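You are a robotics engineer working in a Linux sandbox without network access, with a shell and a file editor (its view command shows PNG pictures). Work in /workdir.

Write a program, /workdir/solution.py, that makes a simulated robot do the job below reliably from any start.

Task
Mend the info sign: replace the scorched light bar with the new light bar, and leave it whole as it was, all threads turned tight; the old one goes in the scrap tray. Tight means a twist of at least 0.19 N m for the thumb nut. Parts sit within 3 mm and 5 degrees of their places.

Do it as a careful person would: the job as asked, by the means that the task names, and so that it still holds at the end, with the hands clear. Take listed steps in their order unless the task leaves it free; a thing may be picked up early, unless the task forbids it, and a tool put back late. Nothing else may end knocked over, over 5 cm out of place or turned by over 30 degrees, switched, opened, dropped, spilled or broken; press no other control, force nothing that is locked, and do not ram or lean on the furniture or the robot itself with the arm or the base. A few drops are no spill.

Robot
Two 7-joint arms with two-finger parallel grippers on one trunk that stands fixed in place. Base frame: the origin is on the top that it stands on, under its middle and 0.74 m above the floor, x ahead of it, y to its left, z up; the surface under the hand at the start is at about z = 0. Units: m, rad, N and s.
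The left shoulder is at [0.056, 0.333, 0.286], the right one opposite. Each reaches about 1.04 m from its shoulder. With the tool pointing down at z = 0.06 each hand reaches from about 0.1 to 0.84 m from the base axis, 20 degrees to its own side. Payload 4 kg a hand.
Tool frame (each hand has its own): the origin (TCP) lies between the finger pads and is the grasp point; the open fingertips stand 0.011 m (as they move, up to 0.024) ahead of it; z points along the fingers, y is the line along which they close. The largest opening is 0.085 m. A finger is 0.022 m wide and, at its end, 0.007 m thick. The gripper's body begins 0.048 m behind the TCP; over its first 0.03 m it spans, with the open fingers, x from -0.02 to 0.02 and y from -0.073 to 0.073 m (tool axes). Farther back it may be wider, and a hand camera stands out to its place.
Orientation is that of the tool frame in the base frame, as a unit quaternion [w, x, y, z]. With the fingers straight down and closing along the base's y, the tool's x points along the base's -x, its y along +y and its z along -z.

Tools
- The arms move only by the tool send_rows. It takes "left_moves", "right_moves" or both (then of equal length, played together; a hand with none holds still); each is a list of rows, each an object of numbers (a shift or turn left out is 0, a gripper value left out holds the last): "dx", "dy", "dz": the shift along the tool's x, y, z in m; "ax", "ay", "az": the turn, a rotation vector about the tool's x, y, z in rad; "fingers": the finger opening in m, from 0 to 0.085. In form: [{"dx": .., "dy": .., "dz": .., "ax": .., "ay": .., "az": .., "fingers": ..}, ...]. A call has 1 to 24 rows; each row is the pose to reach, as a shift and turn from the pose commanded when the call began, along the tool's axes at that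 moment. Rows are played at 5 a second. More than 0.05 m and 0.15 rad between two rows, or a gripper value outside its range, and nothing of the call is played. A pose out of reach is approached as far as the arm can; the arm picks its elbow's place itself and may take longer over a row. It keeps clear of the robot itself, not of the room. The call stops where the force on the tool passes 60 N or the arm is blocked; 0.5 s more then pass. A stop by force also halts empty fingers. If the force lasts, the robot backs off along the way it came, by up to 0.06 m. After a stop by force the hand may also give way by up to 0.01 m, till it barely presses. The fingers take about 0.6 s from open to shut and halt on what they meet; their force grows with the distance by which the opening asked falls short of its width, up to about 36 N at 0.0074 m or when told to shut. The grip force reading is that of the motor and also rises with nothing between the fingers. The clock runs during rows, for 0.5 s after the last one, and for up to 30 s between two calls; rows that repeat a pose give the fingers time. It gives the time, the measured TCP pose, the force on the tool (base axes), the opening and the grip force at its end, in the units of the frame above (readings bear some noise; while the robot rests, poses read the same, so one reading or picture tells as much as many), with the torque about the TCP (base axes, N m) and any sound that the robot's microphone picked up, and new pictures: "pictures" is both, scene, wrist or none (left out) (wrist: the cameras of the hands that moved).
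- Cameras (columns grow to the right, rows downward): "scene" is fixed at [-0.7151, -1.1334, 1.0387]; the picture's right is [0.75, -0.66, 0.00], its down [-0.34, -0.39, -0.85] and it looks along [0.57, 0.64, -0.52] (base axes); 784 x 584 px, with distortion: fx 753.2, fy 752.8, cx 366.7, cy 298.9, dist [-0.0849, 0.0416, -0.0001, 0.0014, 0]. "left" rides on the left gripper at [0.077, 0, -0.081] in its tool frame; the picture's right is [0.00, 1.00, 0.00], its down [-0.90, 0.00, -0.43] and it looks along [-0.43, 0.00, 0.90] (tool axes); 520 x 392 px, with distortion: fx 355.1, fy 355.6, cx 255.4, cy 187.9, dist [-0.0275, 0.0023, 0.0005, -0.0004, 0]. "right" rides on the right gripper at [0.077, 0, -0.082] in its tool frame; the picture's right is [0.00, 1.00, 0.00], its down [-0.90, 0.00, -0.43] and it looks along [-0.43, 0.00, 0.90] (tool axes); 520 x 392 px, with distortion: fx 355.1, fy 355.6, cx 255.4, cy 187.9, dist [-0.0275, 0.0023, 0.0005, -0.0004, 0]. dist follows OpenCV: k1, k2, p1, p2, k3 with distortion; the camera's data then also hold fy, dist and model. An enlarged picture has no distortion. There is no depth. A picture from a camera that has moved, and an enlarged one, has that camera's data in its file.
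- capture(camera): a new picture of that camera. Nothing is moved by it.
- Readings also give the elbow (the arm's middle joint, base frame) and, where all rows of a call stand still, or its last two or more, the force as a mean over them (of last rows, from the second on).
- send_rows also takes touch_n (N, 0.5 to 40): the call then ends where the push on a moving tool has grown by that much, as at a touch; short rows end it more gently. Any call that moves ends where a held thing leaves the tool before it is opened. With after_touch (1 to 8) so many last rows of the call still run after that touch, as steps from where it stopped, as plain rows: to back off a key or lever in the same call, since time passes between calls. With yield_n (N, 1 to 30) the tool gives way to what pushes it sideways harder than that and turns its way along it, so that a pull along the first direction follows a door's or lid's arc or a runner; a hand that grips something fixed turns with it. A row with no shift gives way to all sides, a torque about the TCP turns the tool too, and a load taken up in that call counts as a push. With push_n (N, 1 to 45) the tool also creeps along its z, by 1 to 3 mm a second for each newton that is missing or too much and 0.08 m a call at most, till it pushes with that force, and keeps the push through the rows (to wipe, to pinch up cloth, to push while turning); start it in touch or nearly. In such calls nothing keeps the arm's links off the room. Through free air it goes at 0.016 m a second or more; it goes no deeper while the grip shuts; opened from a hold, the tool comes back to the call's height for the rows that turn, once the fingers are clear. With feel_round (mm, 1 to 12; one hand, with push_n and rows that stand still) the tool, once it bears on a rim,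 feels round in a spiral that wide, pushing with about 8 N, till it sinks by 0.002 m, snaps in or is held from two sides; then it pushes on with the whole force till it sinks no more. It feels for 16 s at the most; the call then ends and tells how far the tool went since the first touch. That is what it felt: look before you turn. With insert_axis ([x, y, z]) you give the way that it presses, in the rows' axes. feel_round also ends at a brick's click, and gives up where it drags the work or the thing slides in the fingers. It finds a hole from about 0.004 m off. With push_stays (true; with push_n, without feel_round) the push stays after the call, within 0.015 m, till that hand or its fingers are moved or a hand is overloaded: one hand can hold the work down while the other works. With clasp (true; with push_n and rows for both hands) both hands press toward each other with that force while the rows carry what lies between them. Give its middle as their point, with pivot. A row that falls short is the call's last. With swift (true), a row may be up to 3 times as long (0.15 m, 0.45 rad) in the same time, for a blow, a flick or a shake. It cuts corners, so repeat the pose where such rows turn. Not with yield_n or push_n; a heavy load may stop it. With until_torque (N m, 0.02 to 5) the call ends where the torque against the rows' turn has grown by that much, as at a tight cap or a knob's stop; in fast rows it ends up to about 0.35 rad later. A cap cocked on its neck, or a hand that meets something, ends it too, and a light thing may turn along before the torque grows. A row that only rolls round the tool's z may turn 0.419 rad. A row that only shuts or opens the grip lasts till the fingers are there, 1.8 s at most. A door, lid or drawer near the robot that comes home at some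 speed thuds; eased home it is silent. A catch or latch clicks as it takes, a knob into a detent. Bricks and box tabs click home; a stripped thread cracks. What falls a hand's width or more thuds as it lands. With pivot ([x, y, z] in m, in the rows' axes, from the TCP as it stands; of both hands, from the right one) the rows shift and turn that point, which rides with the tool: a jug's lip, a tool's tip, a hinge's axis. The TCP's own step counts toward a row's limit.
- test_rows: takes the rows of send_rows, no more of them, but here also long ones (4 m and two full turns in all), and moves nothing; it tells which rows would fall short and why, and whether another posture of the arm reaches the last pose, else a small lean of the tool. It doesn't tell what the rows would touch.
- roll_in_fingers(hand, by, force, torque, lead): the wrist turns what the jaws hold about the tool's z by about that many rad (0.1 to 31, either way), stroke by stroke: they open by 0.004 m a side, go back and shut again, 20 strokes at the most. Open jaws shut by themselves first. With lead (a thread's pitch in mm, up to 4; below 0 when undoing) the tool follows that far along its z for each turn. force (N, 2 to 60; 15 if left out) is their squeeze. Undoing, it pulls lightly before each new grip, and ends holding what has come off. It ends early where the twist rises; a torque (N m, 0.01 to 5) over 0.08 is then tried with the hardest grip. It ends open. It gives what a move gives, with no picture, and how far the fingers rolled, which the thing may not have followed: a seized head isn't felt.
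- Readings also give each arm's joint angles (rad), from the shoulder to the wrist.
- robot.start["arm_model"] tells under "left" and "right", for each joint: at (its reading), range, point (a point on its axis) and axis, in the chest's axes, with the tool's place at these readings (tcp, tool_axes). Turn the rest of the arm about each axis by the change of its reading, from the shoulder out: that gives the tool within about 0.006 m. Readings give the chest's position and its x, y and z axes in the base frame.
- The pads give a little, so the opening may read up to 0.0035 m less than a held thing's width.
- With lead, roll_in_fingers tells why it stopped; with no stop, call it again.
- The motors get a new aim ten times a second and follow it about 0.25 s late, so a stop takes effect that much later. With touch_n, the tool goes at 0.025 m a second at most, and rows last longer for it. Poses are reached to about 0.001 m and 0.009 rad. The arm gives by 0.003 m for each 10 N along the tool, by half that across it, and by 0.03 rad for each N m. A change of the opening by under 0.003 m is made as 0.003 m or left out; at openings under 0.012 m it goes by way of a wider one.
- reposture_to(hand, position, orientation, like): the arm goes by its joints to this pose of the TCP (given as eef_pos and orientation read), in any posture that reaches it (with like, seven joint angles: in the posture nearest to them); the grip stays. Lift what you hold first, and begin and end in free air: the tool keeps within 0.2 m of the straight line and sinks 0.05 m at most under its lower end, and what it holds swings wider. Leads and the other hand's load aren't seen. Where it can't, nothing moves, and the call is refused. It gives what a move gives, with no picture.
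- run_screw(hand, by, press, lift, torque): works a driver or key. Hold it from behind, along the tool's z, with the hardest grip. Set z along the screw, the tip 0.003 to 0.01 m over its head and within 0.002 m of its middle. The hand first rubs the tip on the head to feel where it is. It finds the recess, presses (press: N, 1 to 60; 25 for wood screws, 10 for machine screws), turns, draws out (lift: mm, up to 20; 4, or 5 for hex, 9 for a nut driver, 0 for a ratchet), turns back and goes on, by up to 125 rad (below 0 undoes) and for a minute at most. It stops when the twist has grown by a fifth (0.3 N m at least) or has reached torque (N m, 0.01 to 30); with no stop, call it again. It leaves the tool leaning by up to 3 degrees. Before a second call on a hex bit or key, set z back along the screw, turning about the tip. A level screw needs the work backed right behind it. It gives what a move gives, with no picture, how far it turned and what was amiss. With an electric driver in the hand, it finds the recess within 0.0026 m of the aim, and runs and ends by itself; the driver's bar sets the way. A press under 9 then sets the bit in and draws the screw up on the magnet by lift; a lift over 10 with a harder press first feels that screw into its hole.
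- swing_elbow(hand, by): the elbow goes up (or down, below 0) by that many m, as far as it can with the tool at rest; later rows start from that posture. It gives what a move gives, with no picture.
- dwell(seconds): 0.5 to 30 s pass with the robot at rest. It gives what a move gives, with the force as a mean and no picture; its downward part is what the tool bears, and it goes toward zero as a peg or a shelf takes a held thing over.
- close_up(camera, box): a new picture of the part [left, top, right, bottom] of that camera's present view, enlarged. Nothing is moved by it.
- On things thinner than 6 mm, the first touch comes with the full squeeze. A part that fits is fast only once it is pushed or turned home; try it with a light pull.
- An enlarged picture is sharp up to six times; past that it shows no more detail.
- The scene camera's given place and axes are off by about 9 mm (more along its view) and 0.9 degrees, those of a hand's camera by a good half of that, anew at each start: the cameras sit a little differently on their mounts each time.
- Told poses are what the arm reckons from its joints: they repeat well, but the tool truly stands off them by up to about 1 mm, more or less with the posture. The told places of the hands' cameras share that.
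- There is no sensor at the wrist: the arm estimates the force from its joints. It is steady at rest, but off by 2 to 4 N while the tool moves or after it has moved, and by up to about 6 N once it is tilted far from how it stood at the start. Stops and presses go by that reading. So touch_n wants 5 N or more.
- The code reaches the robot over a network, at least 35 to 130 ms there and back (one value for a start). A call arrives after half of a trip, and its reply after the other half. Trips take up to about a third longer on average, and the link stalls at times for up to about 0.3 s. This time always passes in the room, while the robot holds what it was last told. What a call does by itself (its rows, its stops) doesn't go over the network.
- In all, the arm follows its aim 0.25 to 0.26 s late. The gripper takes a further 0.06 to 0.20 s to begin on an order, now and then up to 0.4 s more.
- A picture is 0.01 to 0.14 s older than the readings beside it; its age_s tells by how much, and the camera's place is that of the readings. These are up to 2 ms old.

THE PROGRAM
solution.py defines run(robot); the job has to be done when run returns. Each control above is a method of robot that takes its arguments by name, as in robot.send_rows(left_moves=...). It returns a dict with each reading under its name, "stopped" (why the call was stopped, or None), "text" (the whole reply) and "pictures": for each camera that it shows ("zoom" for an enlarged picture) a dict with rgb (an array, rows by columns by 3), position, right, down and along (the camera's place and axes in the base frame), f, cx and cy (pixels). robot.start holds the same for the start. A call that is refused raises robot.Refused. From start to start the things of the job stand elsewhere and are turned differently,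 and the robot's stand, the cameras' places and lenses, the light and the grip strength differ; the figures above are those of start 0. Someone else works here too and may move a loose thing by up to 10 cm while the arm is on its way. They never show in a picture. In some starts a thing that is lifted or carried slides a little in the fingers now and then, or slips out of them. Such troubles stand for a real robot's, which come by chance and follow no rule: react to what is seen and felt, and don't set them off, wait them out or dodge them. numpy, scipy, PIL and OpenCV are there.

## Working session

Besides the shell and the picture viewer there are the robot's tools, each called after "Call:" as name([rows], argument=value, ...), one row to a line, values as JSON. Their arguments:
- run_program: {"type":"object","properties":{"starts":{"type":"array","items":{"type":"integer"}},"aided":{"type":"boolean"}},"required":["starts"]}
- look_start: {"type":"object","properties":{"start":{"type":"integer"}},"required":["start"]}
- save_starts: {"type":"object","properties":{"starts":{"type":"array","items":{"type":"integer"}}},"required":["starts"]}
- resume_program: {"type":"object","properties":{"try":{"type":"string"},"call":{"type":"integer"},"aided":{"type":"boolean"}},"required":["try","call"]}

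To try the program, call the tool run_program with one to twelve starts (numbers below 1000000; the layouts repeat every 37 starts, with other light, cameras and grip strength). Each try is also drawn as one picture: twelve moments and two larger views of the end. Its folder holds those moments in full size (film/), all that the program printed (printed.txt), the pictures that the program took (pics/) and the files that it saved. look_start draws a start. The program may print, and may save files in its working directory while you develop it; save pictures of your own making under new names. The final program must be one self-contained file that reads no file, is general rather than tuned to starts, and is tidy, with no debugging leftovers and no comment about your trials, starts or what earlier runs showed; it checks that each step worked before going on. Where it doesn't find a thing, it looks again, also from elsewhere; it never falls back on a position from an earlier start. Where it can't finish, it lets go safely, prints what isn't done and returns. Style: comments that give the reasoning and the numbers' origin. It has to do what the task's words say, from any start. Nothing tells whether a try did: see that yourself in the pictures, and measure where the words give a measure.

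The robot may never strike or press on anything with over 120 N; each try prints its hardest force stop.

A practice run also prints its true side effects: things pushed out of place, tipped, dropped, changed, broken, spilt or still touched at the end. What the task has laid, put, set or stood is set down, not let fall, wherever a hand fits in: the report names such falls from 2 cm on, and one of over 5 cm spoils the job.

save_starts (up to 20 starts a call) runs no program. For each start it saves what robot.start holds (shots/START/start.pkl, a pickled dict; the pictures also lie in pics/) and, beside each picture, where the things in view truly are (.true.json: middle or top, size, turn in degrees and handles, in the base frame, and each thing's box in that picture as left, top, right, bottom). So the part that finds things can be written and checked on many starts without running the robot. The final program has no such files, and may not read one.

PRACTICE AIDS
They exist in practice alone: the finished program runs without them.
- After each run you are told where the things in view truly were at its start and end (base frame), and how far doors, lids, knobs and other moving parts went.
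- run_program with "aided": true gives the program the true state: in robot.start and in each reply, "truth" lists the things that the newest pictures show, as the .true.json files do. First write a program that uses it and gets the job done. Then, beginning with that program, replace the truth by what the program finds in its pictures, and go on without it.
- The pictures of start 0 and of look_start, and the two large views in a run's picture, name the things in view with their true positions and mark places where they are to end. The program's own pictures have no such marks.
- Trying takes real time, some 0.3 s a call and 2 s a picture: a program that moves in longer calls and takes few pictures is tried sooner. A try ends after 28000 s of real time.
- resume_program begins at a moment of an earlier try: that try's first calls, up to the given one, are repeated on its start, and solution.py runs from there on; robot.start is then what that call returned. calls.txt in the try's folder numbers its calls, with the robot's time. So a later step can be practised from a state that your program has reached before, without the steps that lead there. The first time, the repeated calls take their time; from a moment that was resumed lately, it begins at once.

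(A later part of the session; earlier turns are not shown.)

```bash
cd /workdir; cat src/d_arm.py
```

```text
# ---------------------------------------------------------------- the arms
# Lengths and limits are those of the robot's arm model. The right arm mirrors the left one.

SHOULDER = np.array([0.06, 0.33, 0.286])
UPPER_ARM, FOREARM, HAND = 0.4208, 0.3144, 0.3095
CRANK = 0.012           # the upper arm lies this far beside the shoulder and the forearm
JOINT_ENDS = np.array([3.054, 2.199, 3.054, 2.531, 3.054, 2.042, 3.054])
OPEN = 0.085
CRUISE = 0.085          # things are carried this high: the sign with its nuts stands 0.061 high
SHORTFALL = 0.004       # fingers that touch something this near to their aim still get a grip
ROLL_STEP = 0.41        # the most that a row may roll round the tool's z
ROW_KEYS = ("dx", "dy", "dz", "ax", "ay", "az")


class Trouble(Exception):
    """Something went otherwise than planned. The step is looked at afresh and tried again."""


def pointing_down(x, y, z, yaw, tilt=0.0):
    """A tool pose whose camera looks along `yaw`. A tilt above zero leans the wrist that way too,
    which lifts the camera."""
    return level(x, y, z, yaw) @ motion(turn=(0, np.pi + tilt, 0))


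def aimed_at(point, height, yaw, tilt):
    """The tool pose, at a height, whose camera has a point in the middle of its picture."""
    tool = pointing_down(0, 0, height, yaw, tilt)
    eye, ray = apply(tool, (0.077, 0, -0.082)), tool[:3, :3] @ (-0.43, 0, 0.90)    # as it is mounted
    return shifted(tool, point - eye - ray * (point[2] - eye[2]) / ray[2])


def turns(axis, angles):
    return Rotation.from_rotvec(np.outer(angles, np.eye(3)[axis])).as_matrix()


def gap_to_line(points, start, end):
    way = end - start
    share = np.sum((points - start) * way, -1) / np.sum(way * way, -1)
    return length(points - start - np.clip(share, 0, 1)[..., None] * way)


def hand_balls(opening):
    """Balls (x, y, z in the tool's frame, radius) that stand for fingers, knuckles, wrist, camera."""
    tip = finger_reach(opening) - 0.004
    half = [(x, opening / 2 + 0.004, tip, 0.004) for x in (-0.007, 0.007)]
    half += [(0, opening / 2 + 0.006, tip - 0.025, 0.011), (0, 0.03 + 0.27 * opening, -0.062, 0.024)]
    wrist = [(0, 0, -back, 0.05) for back in (0.11, 0.17, 0.24, HAND)]
    return np.r_[half, np.multiply(half, (1, -1, 1, 1)), wrist, [(0.08, 0, -0.095, 0.035)]]


class Room:
    """What the arms keep clear of, besides each other."""

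    # The arms' columns, and the foot and pole of the mast between them: two ends and a radius. The
    # robot itself keeps a wider berth round the upper part of a column.
    POSTS = [(SHOULDER * (1, side, low), SHOULDER * (1, side, 1), radius)
             for side in (1, -1) for low, radius in ((0, 0.055), (0.5, 0.078))] + [
        (np.zeros(3), 0.09 * UP, 0.07), (0.09 * UP, np.array([-0.15, 0, 0.9]), 0.04)]

    def __init__(self):
        self.leaflet = None

    def lowest_flight(self):
        """Until it is known where the leaflet stands, everything passes over its top."""
        return CRUISE - 0.017 if self.leaflet else SHEET_TOP + 0.04

    def gaps(self, points, things=()):
        gaps = np.min([gap_to_line(points, *ends) - radius for *ends, radius in self.POSTS], 0)
        if self.leaflet:
            x, y, z = np.moveaxis(apply(inverse(self.leaflet.pose), points), -1, 0)
            before = (z * SHEET_LEAN - y * SHEET_TOP) / np.hypot(SHEET_LEAN, SHEET_TOP)
            outside = np.max([abs(x) - SHEET_WIDTH / 2, before, y - SHEET_FOOT, z - SHEET_TOP], 0)
            gaps = np.minimum(gaps, outside - 0.01)
        low = points[..., 2] < 0.15
        for thing in things:
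            gaps[low] = np.minimum(gaps[low], thing.gaps(points[low]))
        return gaps


class Arm:
    def __init__(self, robot, name, room):
        self.robot, self.name, self.room = robot, name, room
        self.side = 1 if name == "left" else -1
        self.mirror = np.diag([1.0, self.side, 1.0, 1.0])
        self.shoulder = SHOULDER * (1, self.side, 1)
        self.camera, self.other = Camera(), None
        self.resting = self.postures(pointing_down(0.2, self.side * 0.62, 0.45, -self.side * np.pi / 2))[0]
        self.load, self.hold = None, None    # the part in the fingers, and its pose in the tool's frame
        self.shunned = []                    # poses that it failed to get to
        self.pressed = False                 # whether a push has taken its aim off the tool
        self.read(robot.start)

    def read(self, reply):
        w, x, y, z = reply[self.name + "_orientation"]
        self.pose = motion(reply[self.name + "_eef_pos"], Rotation.from_quat([x, y, z, w]).as_rotvec())
        self.joints = np.array(reply[self.name + "_joint angles"])
        self.force = np.array(reply[self.name + "_contact_force"])
        self.torque = np.array(reply[self.name + "_wrist_torque"])
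        self.opening = reply[self.name + "_grip_width"]
        if self.load:
            self.load.pose = self.pose @ self.hold

    def bearing(self, point):
        x, y = point[:2] - self.shoulder[:2]
        return np.arctan2(y, x)

    # ---- reckoning

    def postures(self, tools):
        """Joint angles that reach some tool poses with the elbow straight up."""
        tools = self.mirror @ np.reshape(tools, (-1, 4, 4)) @ self.mirror
        out = tools[:, :3, 3] - HAND * tools[:, :3, 2] - SHOULDER
        bearing = np.arctan2(out[:, 1], out[:, 0])
        bend = np.arccos(np.clip((length(out) ** 2 - UPPER_ARM ** 2 - FOREARM ** 2)
                                 / (2 * UPPER_ARM * FOREARM), -1, 1))
        lean = (np.arctan2(length(out[:, :2]), out[:, 2])
                - np.arctan2(FOREARM * np.sin(bend), UPPER_ARM + FOREARM * np.cos(bend)))
        wrist = turns(1, -lean - bend) @ turns(2, -bearing) @ tools[:, :3, :3]
        sign = np.where(wrist[:, 0, 2] < 0, -1, 1)    # of two ways, the one that rolls the forearm less
        return np.c_[-bearing, lean, 0 * lean, bend,
                     np.arctan2(sign * wrist[:, 1, 2], sign * wrist[:, 0, 2]),
                     sign * np.arccos(np.clip(wrist[:, 2, 2], -1, 1)),
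                     np.arctan2(-sign * wrist[:, 2, 1], sign * wrist[:, 2, 0])]

    def chain(self, joints):
        """Elbows, wrists and tool poses at some joint angles."""
        q = np.reshape(joints, (-1, 7)).T
        upper = turns(2, -q[0]) @ turns(1, q[1])
        fore = upper @ turns(2, q[2]) @ turns(1, q[3])
        elbows = SHOULDER + upper @ (0, CRANK, UPPER_ARM)
        wrists = elbows + fore @ (0, -CRANK, FOREARM)
        tools = np.tile(np.eye(4), (len(elbows), 1, 1))
        tools[:, :3, :3] = fore @ turns(2, q[4]) @ turns(1, q[5]) @ turns(2, q[6] - np.pi)
        tools[:, :3, 3] = wrists + HAND * tools[:, :3, 2]
        return elbows @ self.mirror[:3, :3], wrists @ self.mirror[:3, :3], self.mirror @ tools @ self.mirror

    def clearance(self, joints, balls, other_joints, things=(), floor=-np.inf):
        """For each posture, the least gap between anything else and the forearm or balls that ride
        with the tool."""
        elbows, wrists, tools = self.chain(joints)
        points = np.einsum("nij,mj->nmi", tools[:, :3, :3], balls[:, :3]) + tools[:, None, :3, 3]
        own = np.minimum(gap_to_line(points, self.shoulder, elbows[:, None]) - 0.05, points[..., 2] - floor)
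        points = np.concatenate([points, np.linspace(elbows, wrists, 5, axis=1)], 1)
        elbow, wrist, tool = (place[0] for place in self.other.chain(other_joints))
        limbs = [(self.other.shoulder, elbow, 0.075), (elbow, wrist, 0.06), (wrist, tool[:3, 3], 0.12)]
        gaps = np.min([self.room.gaps(points, things)]
                      + [gap_to_line(points, *ends) - radius for *ends, radius in limbs], 0)
        return np.minimum(np.min(own - balls[:, 3], 1), np.min(gaps - np.r_[balls[:, 3], [0.045] * 5], 1))

    def strain(self, tools, opening, things=(), lifts=(0,)):
        """How awkward it is to be at each tool pose and at some heights straight over it: 0 for
        comfortable, about 1 at a joint's end or next to an obstacle, infinite for impossible."""
        tools, balls = np.reshape(tools, (-1, 4, 4)), hand_balls(opening)
        total, first = np.zeros(len(tools)), self.postures(tools)
        floor = np.where(balls[:, 3] > 0.02, 0, -np.inf)    # only the fingers come close to the bench
        for lift in lifts:
            able = np.flatnonzero(np.isfinite(total))
            if not len(able):
                break
            joints = self.postures(raised(tools[able], lift))
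            spare = np.minimum(np.min(JOINT_ENDS - abs(joints), 1), (joints[:, 3] - 0.15) / 2)
            spare[np.max(abs(joints - first[able]), 1) > 1.2] = 0    # the wrist would have to flip
            gap = np.full(len(able), -1.0)
            if np.any(spare > 0.06):
                gap[spare > 0.06] = self.clearance(joints[spare > 0.06], balls, self.other.resting, things, floor)
            cost = (np.maximum(1 - spare / 0.35, 0) ** 2 + np.maximum(1 - gap / 0.02, 0) ** 2
                    + 0.5 * np.maximum(1 - abs(joints[:, 5]) / 0.35, 0) ** 2)    # a straight wrist
            total[able] = np.maximum(total[able], np.where(gap > 0, cost, np.inf))
        for pose in self.shunned:
            total += 2 * (length(tools[:, :2, 3] - pose[:2, 3]) < 0.05) * (tools[:, :3, 0] @ pose[:3, 0] > 0.9)
        return total

    def effort(self, tools):
        """The longest way that a joint has to go to each tool pose, in rad."""
        return np.max(abs(self.postures(tools) - self.joints), 1)

    def route(self, goal):
        """The shortest clear chain of postures to a pose, by up to two stops in the open."""
        stops = [self.joints, self.postures(goal)[0]]
        for near, far, swing, reach, height in itertools.product(
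                stops[:2], stops[:2], (0, -0.35, 0.35), (0.32, 0.5), (0.14, 0.22, 0.33, 0.48)):
            ahead = self.postures(pointing_down(*self.shoulder[:2] + (reach, 0), height, 0))[0]
            stops.append(np.r_[near[0] + swing, ahead[1:6], far[6]])
        over_ends = self.postures([raised(end, height) for end in (self.pose, goal) for height in (0.08, 0.2)])
        stops += [joints for joints in over_ends if np.all(abs(joints) < JOINT_ENDS - 0.05) and joints[3] > 0.2]
        balls, floor = hand_balls(self.opening), self.room.lowest_flight()
        if self.load:
            corners = apply(self.hold, self.load.shape.corners())
            balls = np.r_[balls, np.c_[corners, np.zeros(len(corners))]]

        def least_gap(joints):
            return self.clearance(joints, balls, self.other.joints, floor=floor).min()

        enough = min(0.01, least_gap(stops[:2]) - 0.003)
        clear = functools.cache(lambda a, b: least_gap(np.linspace(stops[a], stops[b], 40)) > enough)

        def distance(way):
            return sum(length(stops[a] - stops[b]) for a, b in zip(way, way[1:]))

        for count in range(3):
            ways = [(0, *between, 1) for between in itertools.permutations(range(2, len(stops)), count)]
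            for way in sorted(ways, key=distance):
                if all(map(clear, way, way[1:])):
                    return [stops[index] for index in way]
        self.fail(goal, "finds no clear way")

    # ---- moving

    def command(self, call, **arguments):
        """Makes a call that moves this arm, and returns why it was stopped or refused, if it was."""
        try:
            reply = call(**arguments)
        except self.robot.Refused as refusal:
            return str(refusal)
        self.read(reply)
        if self.load and self.opening < self.load.width - 0.005:
            part, self.load = self.load, None
            part.lost = True
            raise Trouble(f"the {part.name} slipped out of the fingers")
        return reply["stopped"]

    def send(self, rows, **options):
        self.pressed |= "push_n" in options
        return self.command(self.robot.send_rows, **{self.name + "_moves": rows}, **options)

    def reposture(self, tool, joints):
        self.pressed = False
        x, y, z, w = Rotation.from_matrix(tool[:3, :3]).as_quat().tolist()
        return self.command(self.robot.reposture_to, hand=self.name, position=tool[:3, 3].tolist(),
                            orientation=[w, x, y, z], like=joints.tolist())

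    def settle(self):
        """A push leaves the aim some mm beside the tool, and rows count from the aim. Going to where
        the tool already is brings the two together."""
        if self.pressed:
            self.reposture(self.pose, self.joints)

    def grip(self, opening):
        if abs(opening - self.opening) > 0.002:
            self.send([{"fingers": float(opening)}])

    def slide(self, goal, step=0.04, **options):
        """Goes straight to a pose. Returns True if a touch or a stop ended the move before that."""
        while True:
            way = step_between(self.pose, goal)
            count = int(max(length(way[:3]) / step, length(way[3:]) / 0.13)) + 1
            rows = [dict(zip(ROW_KEYS, (way * k / count).tolist())) for k in range(1, min(count, 24) + 1)]
            if self.send(rows, **options):
                return True
            if count <= 24:
                self.check_arrival(goal)
                return False

    def check_arrival(self, goal):
        """Rows that fall short aren't reported as a stop."""
        miss = step_between(self.pose, goal)
        if length(miss[:3]) > 0.006 or length(miss[3:]) > 0.05:
            self.fail(goal, "fell short of its aim")

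    def fail(self, goal, how):
        """Notes a pose that wasn't reached, so that the next try prefers another."""
        self.shunned.append(goal)
        raise Trouble(f"the {self.name} arm {how}")

    def approach(self, goal, step=0.04):
        """Goes straight to a pose, slowly enough to stop at anything that is in the way."""
        if self.slide(goal, step, touch_n=8) and length(self.pose[:3, 3] - goal[:3, 3]) > SHORTFALL:
            self.fail(goal, "met something on its way")

    def lowest_point(self):
        balls = hand_balls(self.opening)
        lowest = np.min(apply(self.pose, balls[:, :3])[:, 2] - balls[:, 3])
        if self.load:
            lowest = min(lowest, apply(self.load.pose, self.load.shape.corners())[:, 2].min())
        return lowest

    def rise(self):
        lacking = self.room.lowest_flight() + 0.017 - self.lowest_point()
        if lacking > 0.005:
            self.slide(raised(self.pose, lacking))

    def travel(self, goal):
        """Goes to a pose in the open, and arrives with the elbow up."""
        self.rise()
        if abs(self.joints[2]) > 0.3:    # long rolls swing the elbow out, and the way back would dip
            self.command(self.robot.swing_elbow, hand=self.name, by=0.3)
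        stops = self.route(goal)
        for start, end in zip(stops, stops[1:]):
            # Wide swings are made in parts, or the tool would stray too far from the straight line.
            count = int(np.max(abs(end - start) / (1.2, 1.2, 2.5, 2.5, 1.5, 0.8, 2.5))) + 1
            for joints in np.linspace(start, end, count + 1)[1:]:
                if self.reposture(self.chain(joints)[2][0], joints):
                    self.fail(goal, "couldn't go its way")
        self.check_arrival(goal)

    def rest(self):
        """Waits high up on its own side, where it is out of the other arm's way."""
        goal = self.chain(np.r_[self.resting[:6], np.clip(self.joints[6], -2, 2)])[2][0]
        if length(self.pose[:3, 3] - goal[:3, 3]) > 0.02:
            self.travel(goal)

    def look(self):
        picture = self.robot.capture(camera=self.name)["pictures"][self.name]
        return View(picture, self.camera, self.pose, self.opening)


def roll(start, end, sink=0.0):
    """Rows that roll the tool from one angle to another, while it goes `sink` along its z."""
    count = int(abs(end - start) / ROLL_STEP) + 1
    return [{"az": float(start + (end - start) * k / count), "dz": float(sink * k / count)}
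            for k in range(1, count + 1)]
```

```bash
cd /workdir; sed -n 1,420p src/e_job.py
```

```text
# ---------------------------------------------------------------- the job

HOVER = 0.10            # a hand looks from this far over a grasp, and again from NEAR over it
NEAR = 0.035
TRIES = 8               # at each step
SEATED = 0.002          # the task allows 3 mm; a part that rides on an edge is off by 4 mm or more
PITCH = 0.001           # of the thread
THREAD_TURNS = 6        # from where a nut's thread takes until it bears on the frame
TIGHT = 0.25            # N m: the 0.19 asked for, and the scatter of the readings on top
TUMBLED = 45 * DEG      # a part that is tilted more lies on its side or back
MEETING = (0.38, 0.0, 0.17)    # where the hands meet in a V: over the sign, and short of the leaflet
BENCH = Plan((-0.1, -0.85), (1.0, 0.85), 0.005)


class Part(Thing):
    """A thing that gets carried. `grasps` are tool poses in its frame, each with a cost for being
    less sure than the best. `entry` is how far over its seat it meets what guides it there."""

    def __init__(self, name, shape, seat, width, entry, grasps):
        super().__init__(shape, np.eye(4), name)
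        self.seat, self.width, self.entry = seat, width, entry
        self.grasps, self.costs = map(np.array, zip(*grasps))
        self.gape = width + 0.012    # leaves the fingers room between two bars or beside the wall
        self.inside = None           # its pose in the sign's frame, while it sits there


def grasp(x, y, tip_height, yaw, tilt=0.0):
    """The tool pose that puts the lowest corner of the closed fingers at a height over a point."""
    tip = pointing_down(x, y, tip_height + 0.011 * abs(np.sin(tilt)), yaw, tilt)
    return tip @ motion((0, 0, -finger_reach(0)))


def make_nut(side):
    # The fingertips stay 1.5 mm over the frame's rail. The thread takes 6 mm over the seat, and
    # the bore's mouth is 3 mm deep.
    return Part("thumb nut", NUT, level(side * STUD_X, 0, RIM_Z + EAR), 2 * NUT_RADIUS, 0.009,
                [(grasp(0, 0, RAIL_TOP - EAR + 0.0015, yaw), 0) for yaw in np.arange(8) * np.pi / 4])


def make_frame():
    # Held off a long rail's middle, so that the camera sees a corner.
    return Part("frame", FRAME, level(0, 0, RIM_Z), RAIL_WIDTH, STUD_TOP - RIM_Z,
                [(level(0, 0, 0, yaw) @ grasp(-0.045, y, 0.0025, 0), 0)
                 for yaw in (0, np.pi) for y in (-RAIL_Y, RAIL_Y)])


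def make_face():
    # Held by the raised stem of the "i"; looking past the dot, the camera sees more of it.
    return Part("face", FACE, level(0, 0, FACE_Z), 0.022, RIM_Z - FACE_Z,
                [(grasp(0, -0.015, 0.008, -np.pi / 2), 0), (grasp(0, -0.015, 0.008, np.pi / 2), 0.1)])


def make_bar(name, shape):
    # Held 2 cm off its middle, the camera sees an end. Near an arm's column or at the end of its
    # reach it has to be taken with a leaning hand, or nearer to an end.
    return Part(name, shape, level(0, 0, SLOT_Z), BAR[1], 0.008,
                [(level(0, 0, 0, yaw) @ grasp(x, 0, 0.004, 0, tilt * DEG), (tilt / 25) ** 2 + ((x + 0.02) / 0.06) ** 2)
                 for yaw in (0, np.pi) for x in (-0.05, -0.02, 0.02, 0.05)
                 for tilt in (-40, -32, -24, -12, 0, 10, 20, 30, 40)])


def rolled_over(height, angle):
    """The motion that rolls a part of some height backwards round its x, through its middle."""
    return motion((0, 0, height / 2), (-angle, 0, 0)) @ motion((0, 0, -height / 2))


def stand_ins(nut):
    """Ways to take a nut that has rolled over backwards round its x, best first. Each is a plain
    block that stands for the nut, and the block's pose over the spot where it is let go."""
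    quarters = round(tilt_of(nut.pose) / (np.pi / 2))
    x, y, z = np.array([nut.width, nut.width, NUT_HEIGHT])[[0, 2, 1] if quarters == 1 else [0, 1, 2]] / 2
    pose = nut.pose @ motion((0, 0, NUT_HEIGHT / 2), (quarters * np.pi / 2, 0, 0))
    # To turn it, the hand leans one way before a quarter turn and the other way after it, with the
    # fingertips 2 mm over the bench both times. Where there is no room for that, it is only moved.
    ways = [(2 * half, level(0, 0, z), [(grasp(0, 0, -0.004, yaw + end), 0) for end in (0, np.pi)])
            for half, yaw in ((x, np.pi / 2), (y, 0))]
    if abs(pose[2, 3] - z) < 0.0035:
        pose = relevel(pose, z)
        ways.insert(0, (2 * x, motion((0, 0, y), (np.pi / 2, 0, 0)), [
            (grasp(0, 0.002 - y + 0.011 * np.cos(tilt), 0.002 - z, np.sign(tilt) * np.pi / 2, tilt), 0)
            for tilt in (-30 * DEG, 60 * DEG)]))
    for width, release, grasps in ways:
        block = Part(nut.name, Shape([], [box(x, y, -z, z)]), None, width, 0.008, grasps)
        block.pose = pose
        yield block, release


def relevel(pose, height):
    return level(*pose[:2, 3], height, yaw_of(pose))


def merit(thing):
    return thing.shown * thing.support ** 4


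def likeliest(shape, views, plan):
    """Where a big shape is. Each view is fitted alone, since the cameras may not be calibrated yet;
    the clearest gives the pose, and all of them the support."""
    places = []
    for pose in search(shape, views, plan):
        fits = [fit(Thing(shape, pose), [view], reach=8) for view in views]
        place = Thing(shape, max(fits, key=merit).pose)
        place.shown = sum(one.shown for one in fits)
        place.support = sum(one.shown * one.support for one in fits) / max(place.shown, 1)
        places.append(place)
    return max(places, key=merit)


def same_way_round(pose, known):
    """Of a pose and its twin that is turned end for end, the one that is nearer to a known pose."""
    return pose @ level(0, 0, 0, np.pi * (pose[:3, 0] @ known[:3, 0] < 0))


def lies_at(shape, pose, place):
    """Whether a shape lies flat at a place. Sideways, a seat holds it closer than the cameras tell."""
    off = apply(pose, shape.corners()) - apply(place, shape.corners())
    return abs(off[:, 2]).max() < SEATED and length(off[:, :2]).max() < 2 * SEATED


def is_scorched(pose, views):
    """Whether the bar at a pose is dark along its middle: the burn has a quarter of the ends' light."""
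    middle, ends = (np.median([view.sample(GREEN, view.project(apply(pose, [[(x, 0, BAR[2]) for x in xs]])))
                               for view in views]) for xs in (np.linspace(-0.03, 0.03, 13), (-0.085, 0.085)))
    return middle < 0.5 * ends


def top_brightness(pose, views):
    """The darkest spot near the middle of a nut's top against the rest of it: 1 for the closed end,
    0.1 to 0.4 for the bore, and half way if no view faces it."""
    top = pose @ level(0, 0, NUT_HEIGHT)
    eyes = np.array([apply(inverse(top), view.pose[:3, 3]) for view in views])
    facing = eyes[:, 2] / length(eyes)
    if facing.max() < 0.3:
        return 0.7
    view = views[np.argmax(facing)]
    middle, ring = (view.sample(GREEN, view.project(apply(top, [np.c_[circle(radius), np.zeros(73)]])))
                    for radius in (0.0015, 0.008))
    return middle.min() / np.median(ring)


class Job:
    def __init__(self, robot):
        self.room = Room()
        self.arms = left, right = [Arm(robot, name, self.room) for name in ("left", "right")]
        left.other, right.other = right, left
        self.sign, self.tray = Thing(HOUSING, np.eye(4), "sign"), Thing(TRAY, np.eye(4), "scrap tray")
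        self.nuts, self.frame, self.face = [make_nut(side) for side in (1, -1)], make_frame(), make_face()
        self.old_bar, self.new_bar = make_bar("scorched bar", OLD_BAR), make_bar("new bar", NEW_BAR)
        self.good_bars = [make_bar("light bar", NEW_BAR) for _ in SLOT_YS[1:]]
        self.parts = [*self.nuts, self.frame, self.face, self.old_bar, *self.good_bars]
        for part in self.parts:
            part.inside = part.seat
        self.parts.append(self.new_bar)
        self.bench = None    # where on BENCH things may be set down
        self.berth = None    # where the sign is worked on
        self.lay_by = None   # the place that is kept free for the frame, with the face on it
        self.lookouts = itertools.cycle([(0.40, 0.8), (0.47, 0.4), (0.33, 1.15)])    # x and first yaw

    def things(self, but=None):
        return [thing for thing in (self.sign, self.tray, *self.parts) if thing is not but and not thing.lost]

    def use(self, arm):
        arm.other.rest()
        if not arm.load:
            arm.rise()
            arm.grip(OPEN)

    # ---- looking

    def survey(self, height):
        """Views all round from over either half of the bench, each time from other places."""
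        views, (ahead, first) = [], next(self.lookouts)
        for arm in self.arms:
            self.use(arm)
            yaws = arm.side * (first + np.arange(4) * np.pi / 2)
            tools = [pointing_down(ahead, arm.side * 0.30, height, yaw) for yaw in yaws]
            for tool in tools if arm.joints[6] > 0 else tools[::-1]:
                arm.travel(tool)
                views.append(arm.look())
        return views

    def look_at(self, point, height, yaws=np.arange(16) * np.pi / 8, arms=None, tilt=0.0):
        """A view with a point in its middle, from a height and along the handiest of some yaws."""
        tools = [aimed_at(point, height, yaw, tilt) for yaw in yaws]
        arms = arms or [arm for arm in self.arms if not arm.load]
        costs = np.array([arm.strain(tools, OPEN) + 0.1 * arm.effort(tools) for arm in arms])
        if not np.isfinite(costs).any():
            return []
        which, best = np.unravel_index(np.argmin(costs), costs.shape)
        self.use(arms[which])
        arms[which].travel(tools[best])
        return [arms[which].look()]

    def look_round(self, point, height, count, arms=None, first=0.0, tilt=0.0):
        views = []
        for yaw in first + np.arange(count) * 2 * np.pi / count:
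            views += self.look_at(point, height, yaw + np.linspace(-0.6, 0.6, 5), arms, tilt)
        return views

    def assembly(self):
        """The sign as it now looks."""
        if self.face.inside is None:
            shape = sum((CRADLES.at(level(0, y, SLOT_Z)) for y in SLOT_YS), HOUSING)
        else:
            rim = HOUSING if self.frame.inside is None else FRAME.at(self.frame.inside)
            shape = rim + FACE.at(self.face.inside)
        return Thing(shape, relevel(self.sign.pose, 0))

    def move_sign(self, pose):
        self.sign.pose = pose
        for part in self.parts:
            if part.inside is not None:
                part.pose = pose @ part.inside

    def measure(self, thing, views, hampered=False):
        """Brings a thing's pose up to date; it counts as lost if the views don't bear it out. A view
        that is `hampered` by a load and its shadow counts only if it is clear one way or the other."""
        if not len(thing.shape.edges):
            return
        if thing is self.sign:
            found = fit(self.assembly(), views, others=self.things(thing))
        else:
            found = self.refit(thing, views, LOOSE if thing.rest is None else LYING)
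        if hampered and (found.shown < 45 or 0.45 < found.support < 0.7):
            return
        if found.support < 0.6 or found.shown < 12:
            thing.lost = True
            raise Trouble(f"the {thing.name} isn't where it was")
        if thing is self.sign:
            self.move_sign(found.pose)
        else:
            thing.pose = found.pose

    def refit(self, thing, views, spread, start=None, reach=12):
        if start is None:
            start = thing.pose if thing.rest is None else relevel(thing.pose, thing.rest)
        starts = [start]
        if thing.shape is NEW_BAR:    # it may have caught on the wrong diodes
            starts += [start @ motion((side * np.diff(LED_XS)[0], 0, 0)) for side in (-1, 1)]
        return max((fit(Thing(thing.shape, pose), views, spread, reach, self.things(thing)) for pose in starts),
                   key=merit)

    def get_bearings(self):
        """Finds everything, and calibrates both cameras on the closed sign."""
        views = self.survey(0.45)
        for arm in self.arms:
            balance_colours(arm.camera, [view for view in views if view.camera is arm.camera])
        sign = likeliest(SIGN, views, BENCH)
        if sign.support < 0.7:
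            raise Trouble("the sign wasn't found")
        leaflet = likeliest(LEAFLET, views, Plan(BENCH.low, BENCH.high, 0.01))
        if leaflet.support < 0.55:
            raise Trouble("the leaflet wasn't found")
        self.room.leaflet = leaflet
        for arm in self.arms[::-1]:
            self.calibrate(arm, sign)
        self.move_sign(sign.pose)
        for view in views:
            view.refresh()
        self.map_bench(views)
        for thing in (self.tray, self.new_bar):
            thing.lost = True
        for thing in (self.tray, self.new_bar):
            self.identify(thing, views, BENCH)
        self.berth = self.choose_berth()

    def calibrate(self, arm, sign):
        centre = sign.pose[:3, 3] + RIM_Z * UP
        far = self.look_round(centre, 0.32, 3, [arm])
        near = self.look_round(centre, 0.15, 3, [arm])
        if len(far) > 1 and near:
            fit(sign, far, reach=20, calibrate=True)
            sign.pose = relevel(sign.pose, 0)
            fit(sign, far + near, calibrate=True)
        if len(far) < 2 or not near or sign.support < 0.8:
            arm.camera.mount = np.eye(4)
            raise Trouble(f"the {arm.name} camera's views of the sign don't agree")

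    def map_bench(self, views):
        """The bare wood that the sign stands on. That leaves out the floor, the next bench beyond
        its seam and, with all behind the leaflet, the back board."""
        wood = cv2.medianBlur(bare_bench(views, BENCH).astype(np.uint8), 3)
        wood[apply(inverse(self.room.leaflet.pose), BENCH.points())[..., 1] > 0.09] = 0
        _, pieces = cv2.connectedComponents(cv2.erode(wood, np.ones((3, 3))), connectivity=4)
        around = pieces[(length(BENCH.xy - self.sign.pose[:2, 3]) < 0.2) & (pieces > 0)]
        if not len(around):
            raise Trouble("no bare bench was found")
        self.bench = pieces == np.bincount(around).argmax()

    def is_possible(self, thing, guess):
        """A lost thing can't be in the bench or in something else, such as its twin, and can't float."""
        middles, corners = apply(guess.pose, guess.shape.boxes.mean(1)), apply(guess.pose, guess.shape.corners())
        others = self.things(thing)
        borne = corners[:, 2].min() < 0.015 or any(other.gaps(corners).min() < 0.03 for other in others)
        return borne and middles[:, 2].max() > 0 and all(other.gaps(middles).min() > 0 for other in others)

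    def guesses(self, thing, views, plan, heights):
        """The likeliest places of a lost thing, best first."""
        others = self.things(thing)
        shapes = [thing.shape, BARE_BAR] if thing.shape in (OLD_BAR, NEW_BAR) else [thing.shape]
        guesses = [fit(Thing(shape, pose), views, LOOSE, 6, others) for shape in shapes for height in heights
                   for pose in search(shape, views, plan, height, others, most=8)]
        best = []
        for guess in sorted(guesses, key=merit, reverse=True):
            if self.is_possible(thing, guess) and all(length((guess.pose - other.pose)[:2, 3]) > 0.01 for other in best):
                best.append(guess)
        return best[:4]

    def look_aslant(self, point, yaw):
        """Views along a yaw and against it that look down at 45 degrees, so that they show walls."""
        return self.look_round(point, point[2] + 0.1, 2, first=yaw, tilt=-20 * DEG)

    def recognise_nut(self, nut, guess, views):
        """A nut may stand or lie in any way. The dark bore tells its underside from its top."""
        others, free = self.things(nut), LOOSE / NUT.freedom
        standing = fit(Thing(NUT, guess.pose), views, LOOSE, 20, others)
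        starts = [level(0, 0, 0, yaw) @ rolled_over(NUT_HEIGHT, np.pi / 2) for yaw in np.arange(4) * np.pi / 4]
        tilted = max((fit(Thing(NUT, standing.pose @ start), views, free, others=others)
                      for start in [np.eye(4), *starts]), key=merit)
        found, spread = (tilted, free) if merit(tilted) > 1.7 * merit(standing) else (standing, LOOSE)
        if found.support > 0.7:
            views = self.look_aslant(found.pose[:3, 3], np.arctan2(*found.pose[1::-1, 2])) or views
            fit(found, views, spread, others=others)
        flipped = found.pose @ rolled_over(NUT_HEIGHT, np.pi)
        found.pose = max(found.pose, flipped, key=lambda pose: top_brightness(pose, views))
        if tilt_of(found.pose) > TUMBLED:
            found.pose = found.pose @ level(0, 0, 0, np.arctan2(found.pose[2, 0], -found.pose[2, 1]))
        return found

    def recognise_bar(self, bar, guess, views):
        """A bar that shows no diodes from above is looked at from both sides. If it shows none
        there either, it lies on its back."""
        found = self.refit(bar, views, LOOSE, guess.pose, reach=20)
        if found.support > 0.75 and is_scorched(found.pose, views) == (bar is self.old_bar):
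            return found
        found = fit(Thing(BARE_BAR, guess.pose), views, LOOSE, 20, self.things(bar))
        if found.support > 0.7 and self.is_possible(bar, found):
            views = self.look_aslant(found.pose[:3, 3], yaw_of(found.pose) + np.pi / 2)
            quarter = rolled_over(ROD, np.pi / 2)
            sides = [found.pose @ level(0, 0, 0, yaw) @ quarter for yaw in (0, np.pi)]
            best, side = max(((self.refit(bar, views, LYING, side), side) for side in sides), key=lambda pair: merit(pair[0]))
            found.pose = side if best.support > 0.38 else side @ quarter    # 0.6 with diodes, 0.2 without
        return found

    def identify(self, thing, views, plan, heights=(0.0,)):
        """Looks closely, from two sides, at the likeliest places of a lost thing until one bears
        it out. It may have come to lie aslant or on something else."""
        for guess in self.guesses(thing, views, plan, heights):
            close = self.look_round(guess.pose[:3, 3], 0.2, 2)
            if not close:
                continue
            if thing.shape is NUT:
                found = self.recognise_nut(thing, guess, close)
            elif thing.shape in (OLD_BAR, NEW_BAR):
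                found = self.recognise_bar(thing, guess, close)
            else:
                start = guess.pose if thing is self.face else same_way_round(guess.pose, thing.pose)
                found = self.refit(thing, close, LOOSE, start, reach=20)
            if found.support > 0.7 and found.shown > 20 and self.is_possible(thing, found):
                on_bench = abs(apply(found.pose, thing.shape.corners())[:, 2] - thing.shape.corners()[:, 2]).max() < 0.003
                thing.pose, thing.rest, thing.lost = found.pose, 0.0 if on_bench else None, False
                return
        raise Trouble(f"the {thing.name} wasn't found")

    def find(self, thing):
        """Looks for a lost thing round where it last was, and then over the whole bench."""
        place = thing.pose[:3, 3] * (1, 1, 0)
        views, plan = self.look_round(place, 0.36, 3), Plan.round(place, 0.25)
        if thing is self.sign:
            self.move_sign(same_way_round(likeliest(self.assembly().shape, views, plan).pose, thing.pose))
            thing.lost = False
            return self.measure(thing, views)
        heights = (0.0,) if thing is self.tray else (0.0, RIM_Z / 2, RIM_Z)
        try:
            self.identify(thing, views, plan, heights)
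        except Trouble:
            self.identify(thing, self.survey(0.40), BENCH, heights)
        thing.inside = None
        if thing.shape is NUT:
            x, y, z = (inverse(self.sign.pose @ thing.seat) @ thing.pose)[:3, 3]
            if np.hypot(x, y) < 0.003 and z < NUT_HEIGHT:    # it is on its stud
                thing.inside = raised(thing.seat, np.clip(z, 0, PITCH * THREAD_TURNS))

    def tell_bars_apart(self):
        views = self.look_at(self.sign.pose[:3, 3], 0.22)
        seats = [level(0, y, SLOT_Z) for y in SLOT_YS]
        bars = [self.old_bar, *self.good_bars]
        for bar, seat in zip(bars, seats):
            bar.inside = seat
        self.move_sign(self.sign.pose)
        self.measure(self.sign, views)
        scorched = [is_scorched(self.sign.pose @ seat, views) for seat in seats]
        if sum(scorched) != 1:
            raise Trouble("it isn't clear which bar is scorched")
        for bar, index in zip(bars, np.argsort(scorched)[::-1]):
            bar.seat = bar.inside = seats[index]
        self.new_bar.seat = self.old_bar.seat
        self.move_sign(self.sign.pose)

    # ---- choosing

    def spots(self, part, most=400):
        """Free places on the bench for a part, and a cost for each: nearer and roomier is better."""
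        free = self.bench.astype(np.uint8)
        kept = [self.lay_by] if part in self.nuts and self.frame.inside is not None else []
        for thing in self.things(part) + kept:
            cells = (apply(thing.pose, thing.shape.corners())[:, :2] - BENCH.low) / BENCH.cell
            cv2.fillConvexPoly(free, cv2.convexHull(cells.astype(np.int32)), 0)
        room = cv2.distanceTransform(free, cv2.DIST_L2, 5) * BENCH.cell
        headroom = self.room.gaps(BENCH.points(0.1))
        half_x, half_y, _ = part.shape.corners().max(0)
        foot = np.array(list(itertools.product(np.linspace(-half_x, half_x, 11), np.linspace(-half_y, half_y, 7))))
        places = BENCH.xy[::4, ::4][room[::4, ::4] > half_y + 0.02]
        poses, costs = [], []
        for yaw in np.arange(1 if part.shape is NUT else 12) * np.pi / 6:
            covered = places[:, None] + foot @ level(0, 0, 0, yaw)[:2, :2].T
            for place, spare, above in zip(places, BENCH.at(room, covered).min(1), BENCH.at(headroom, covered).min(1)):
                if spare > 0.015 and above > 0.03:
```

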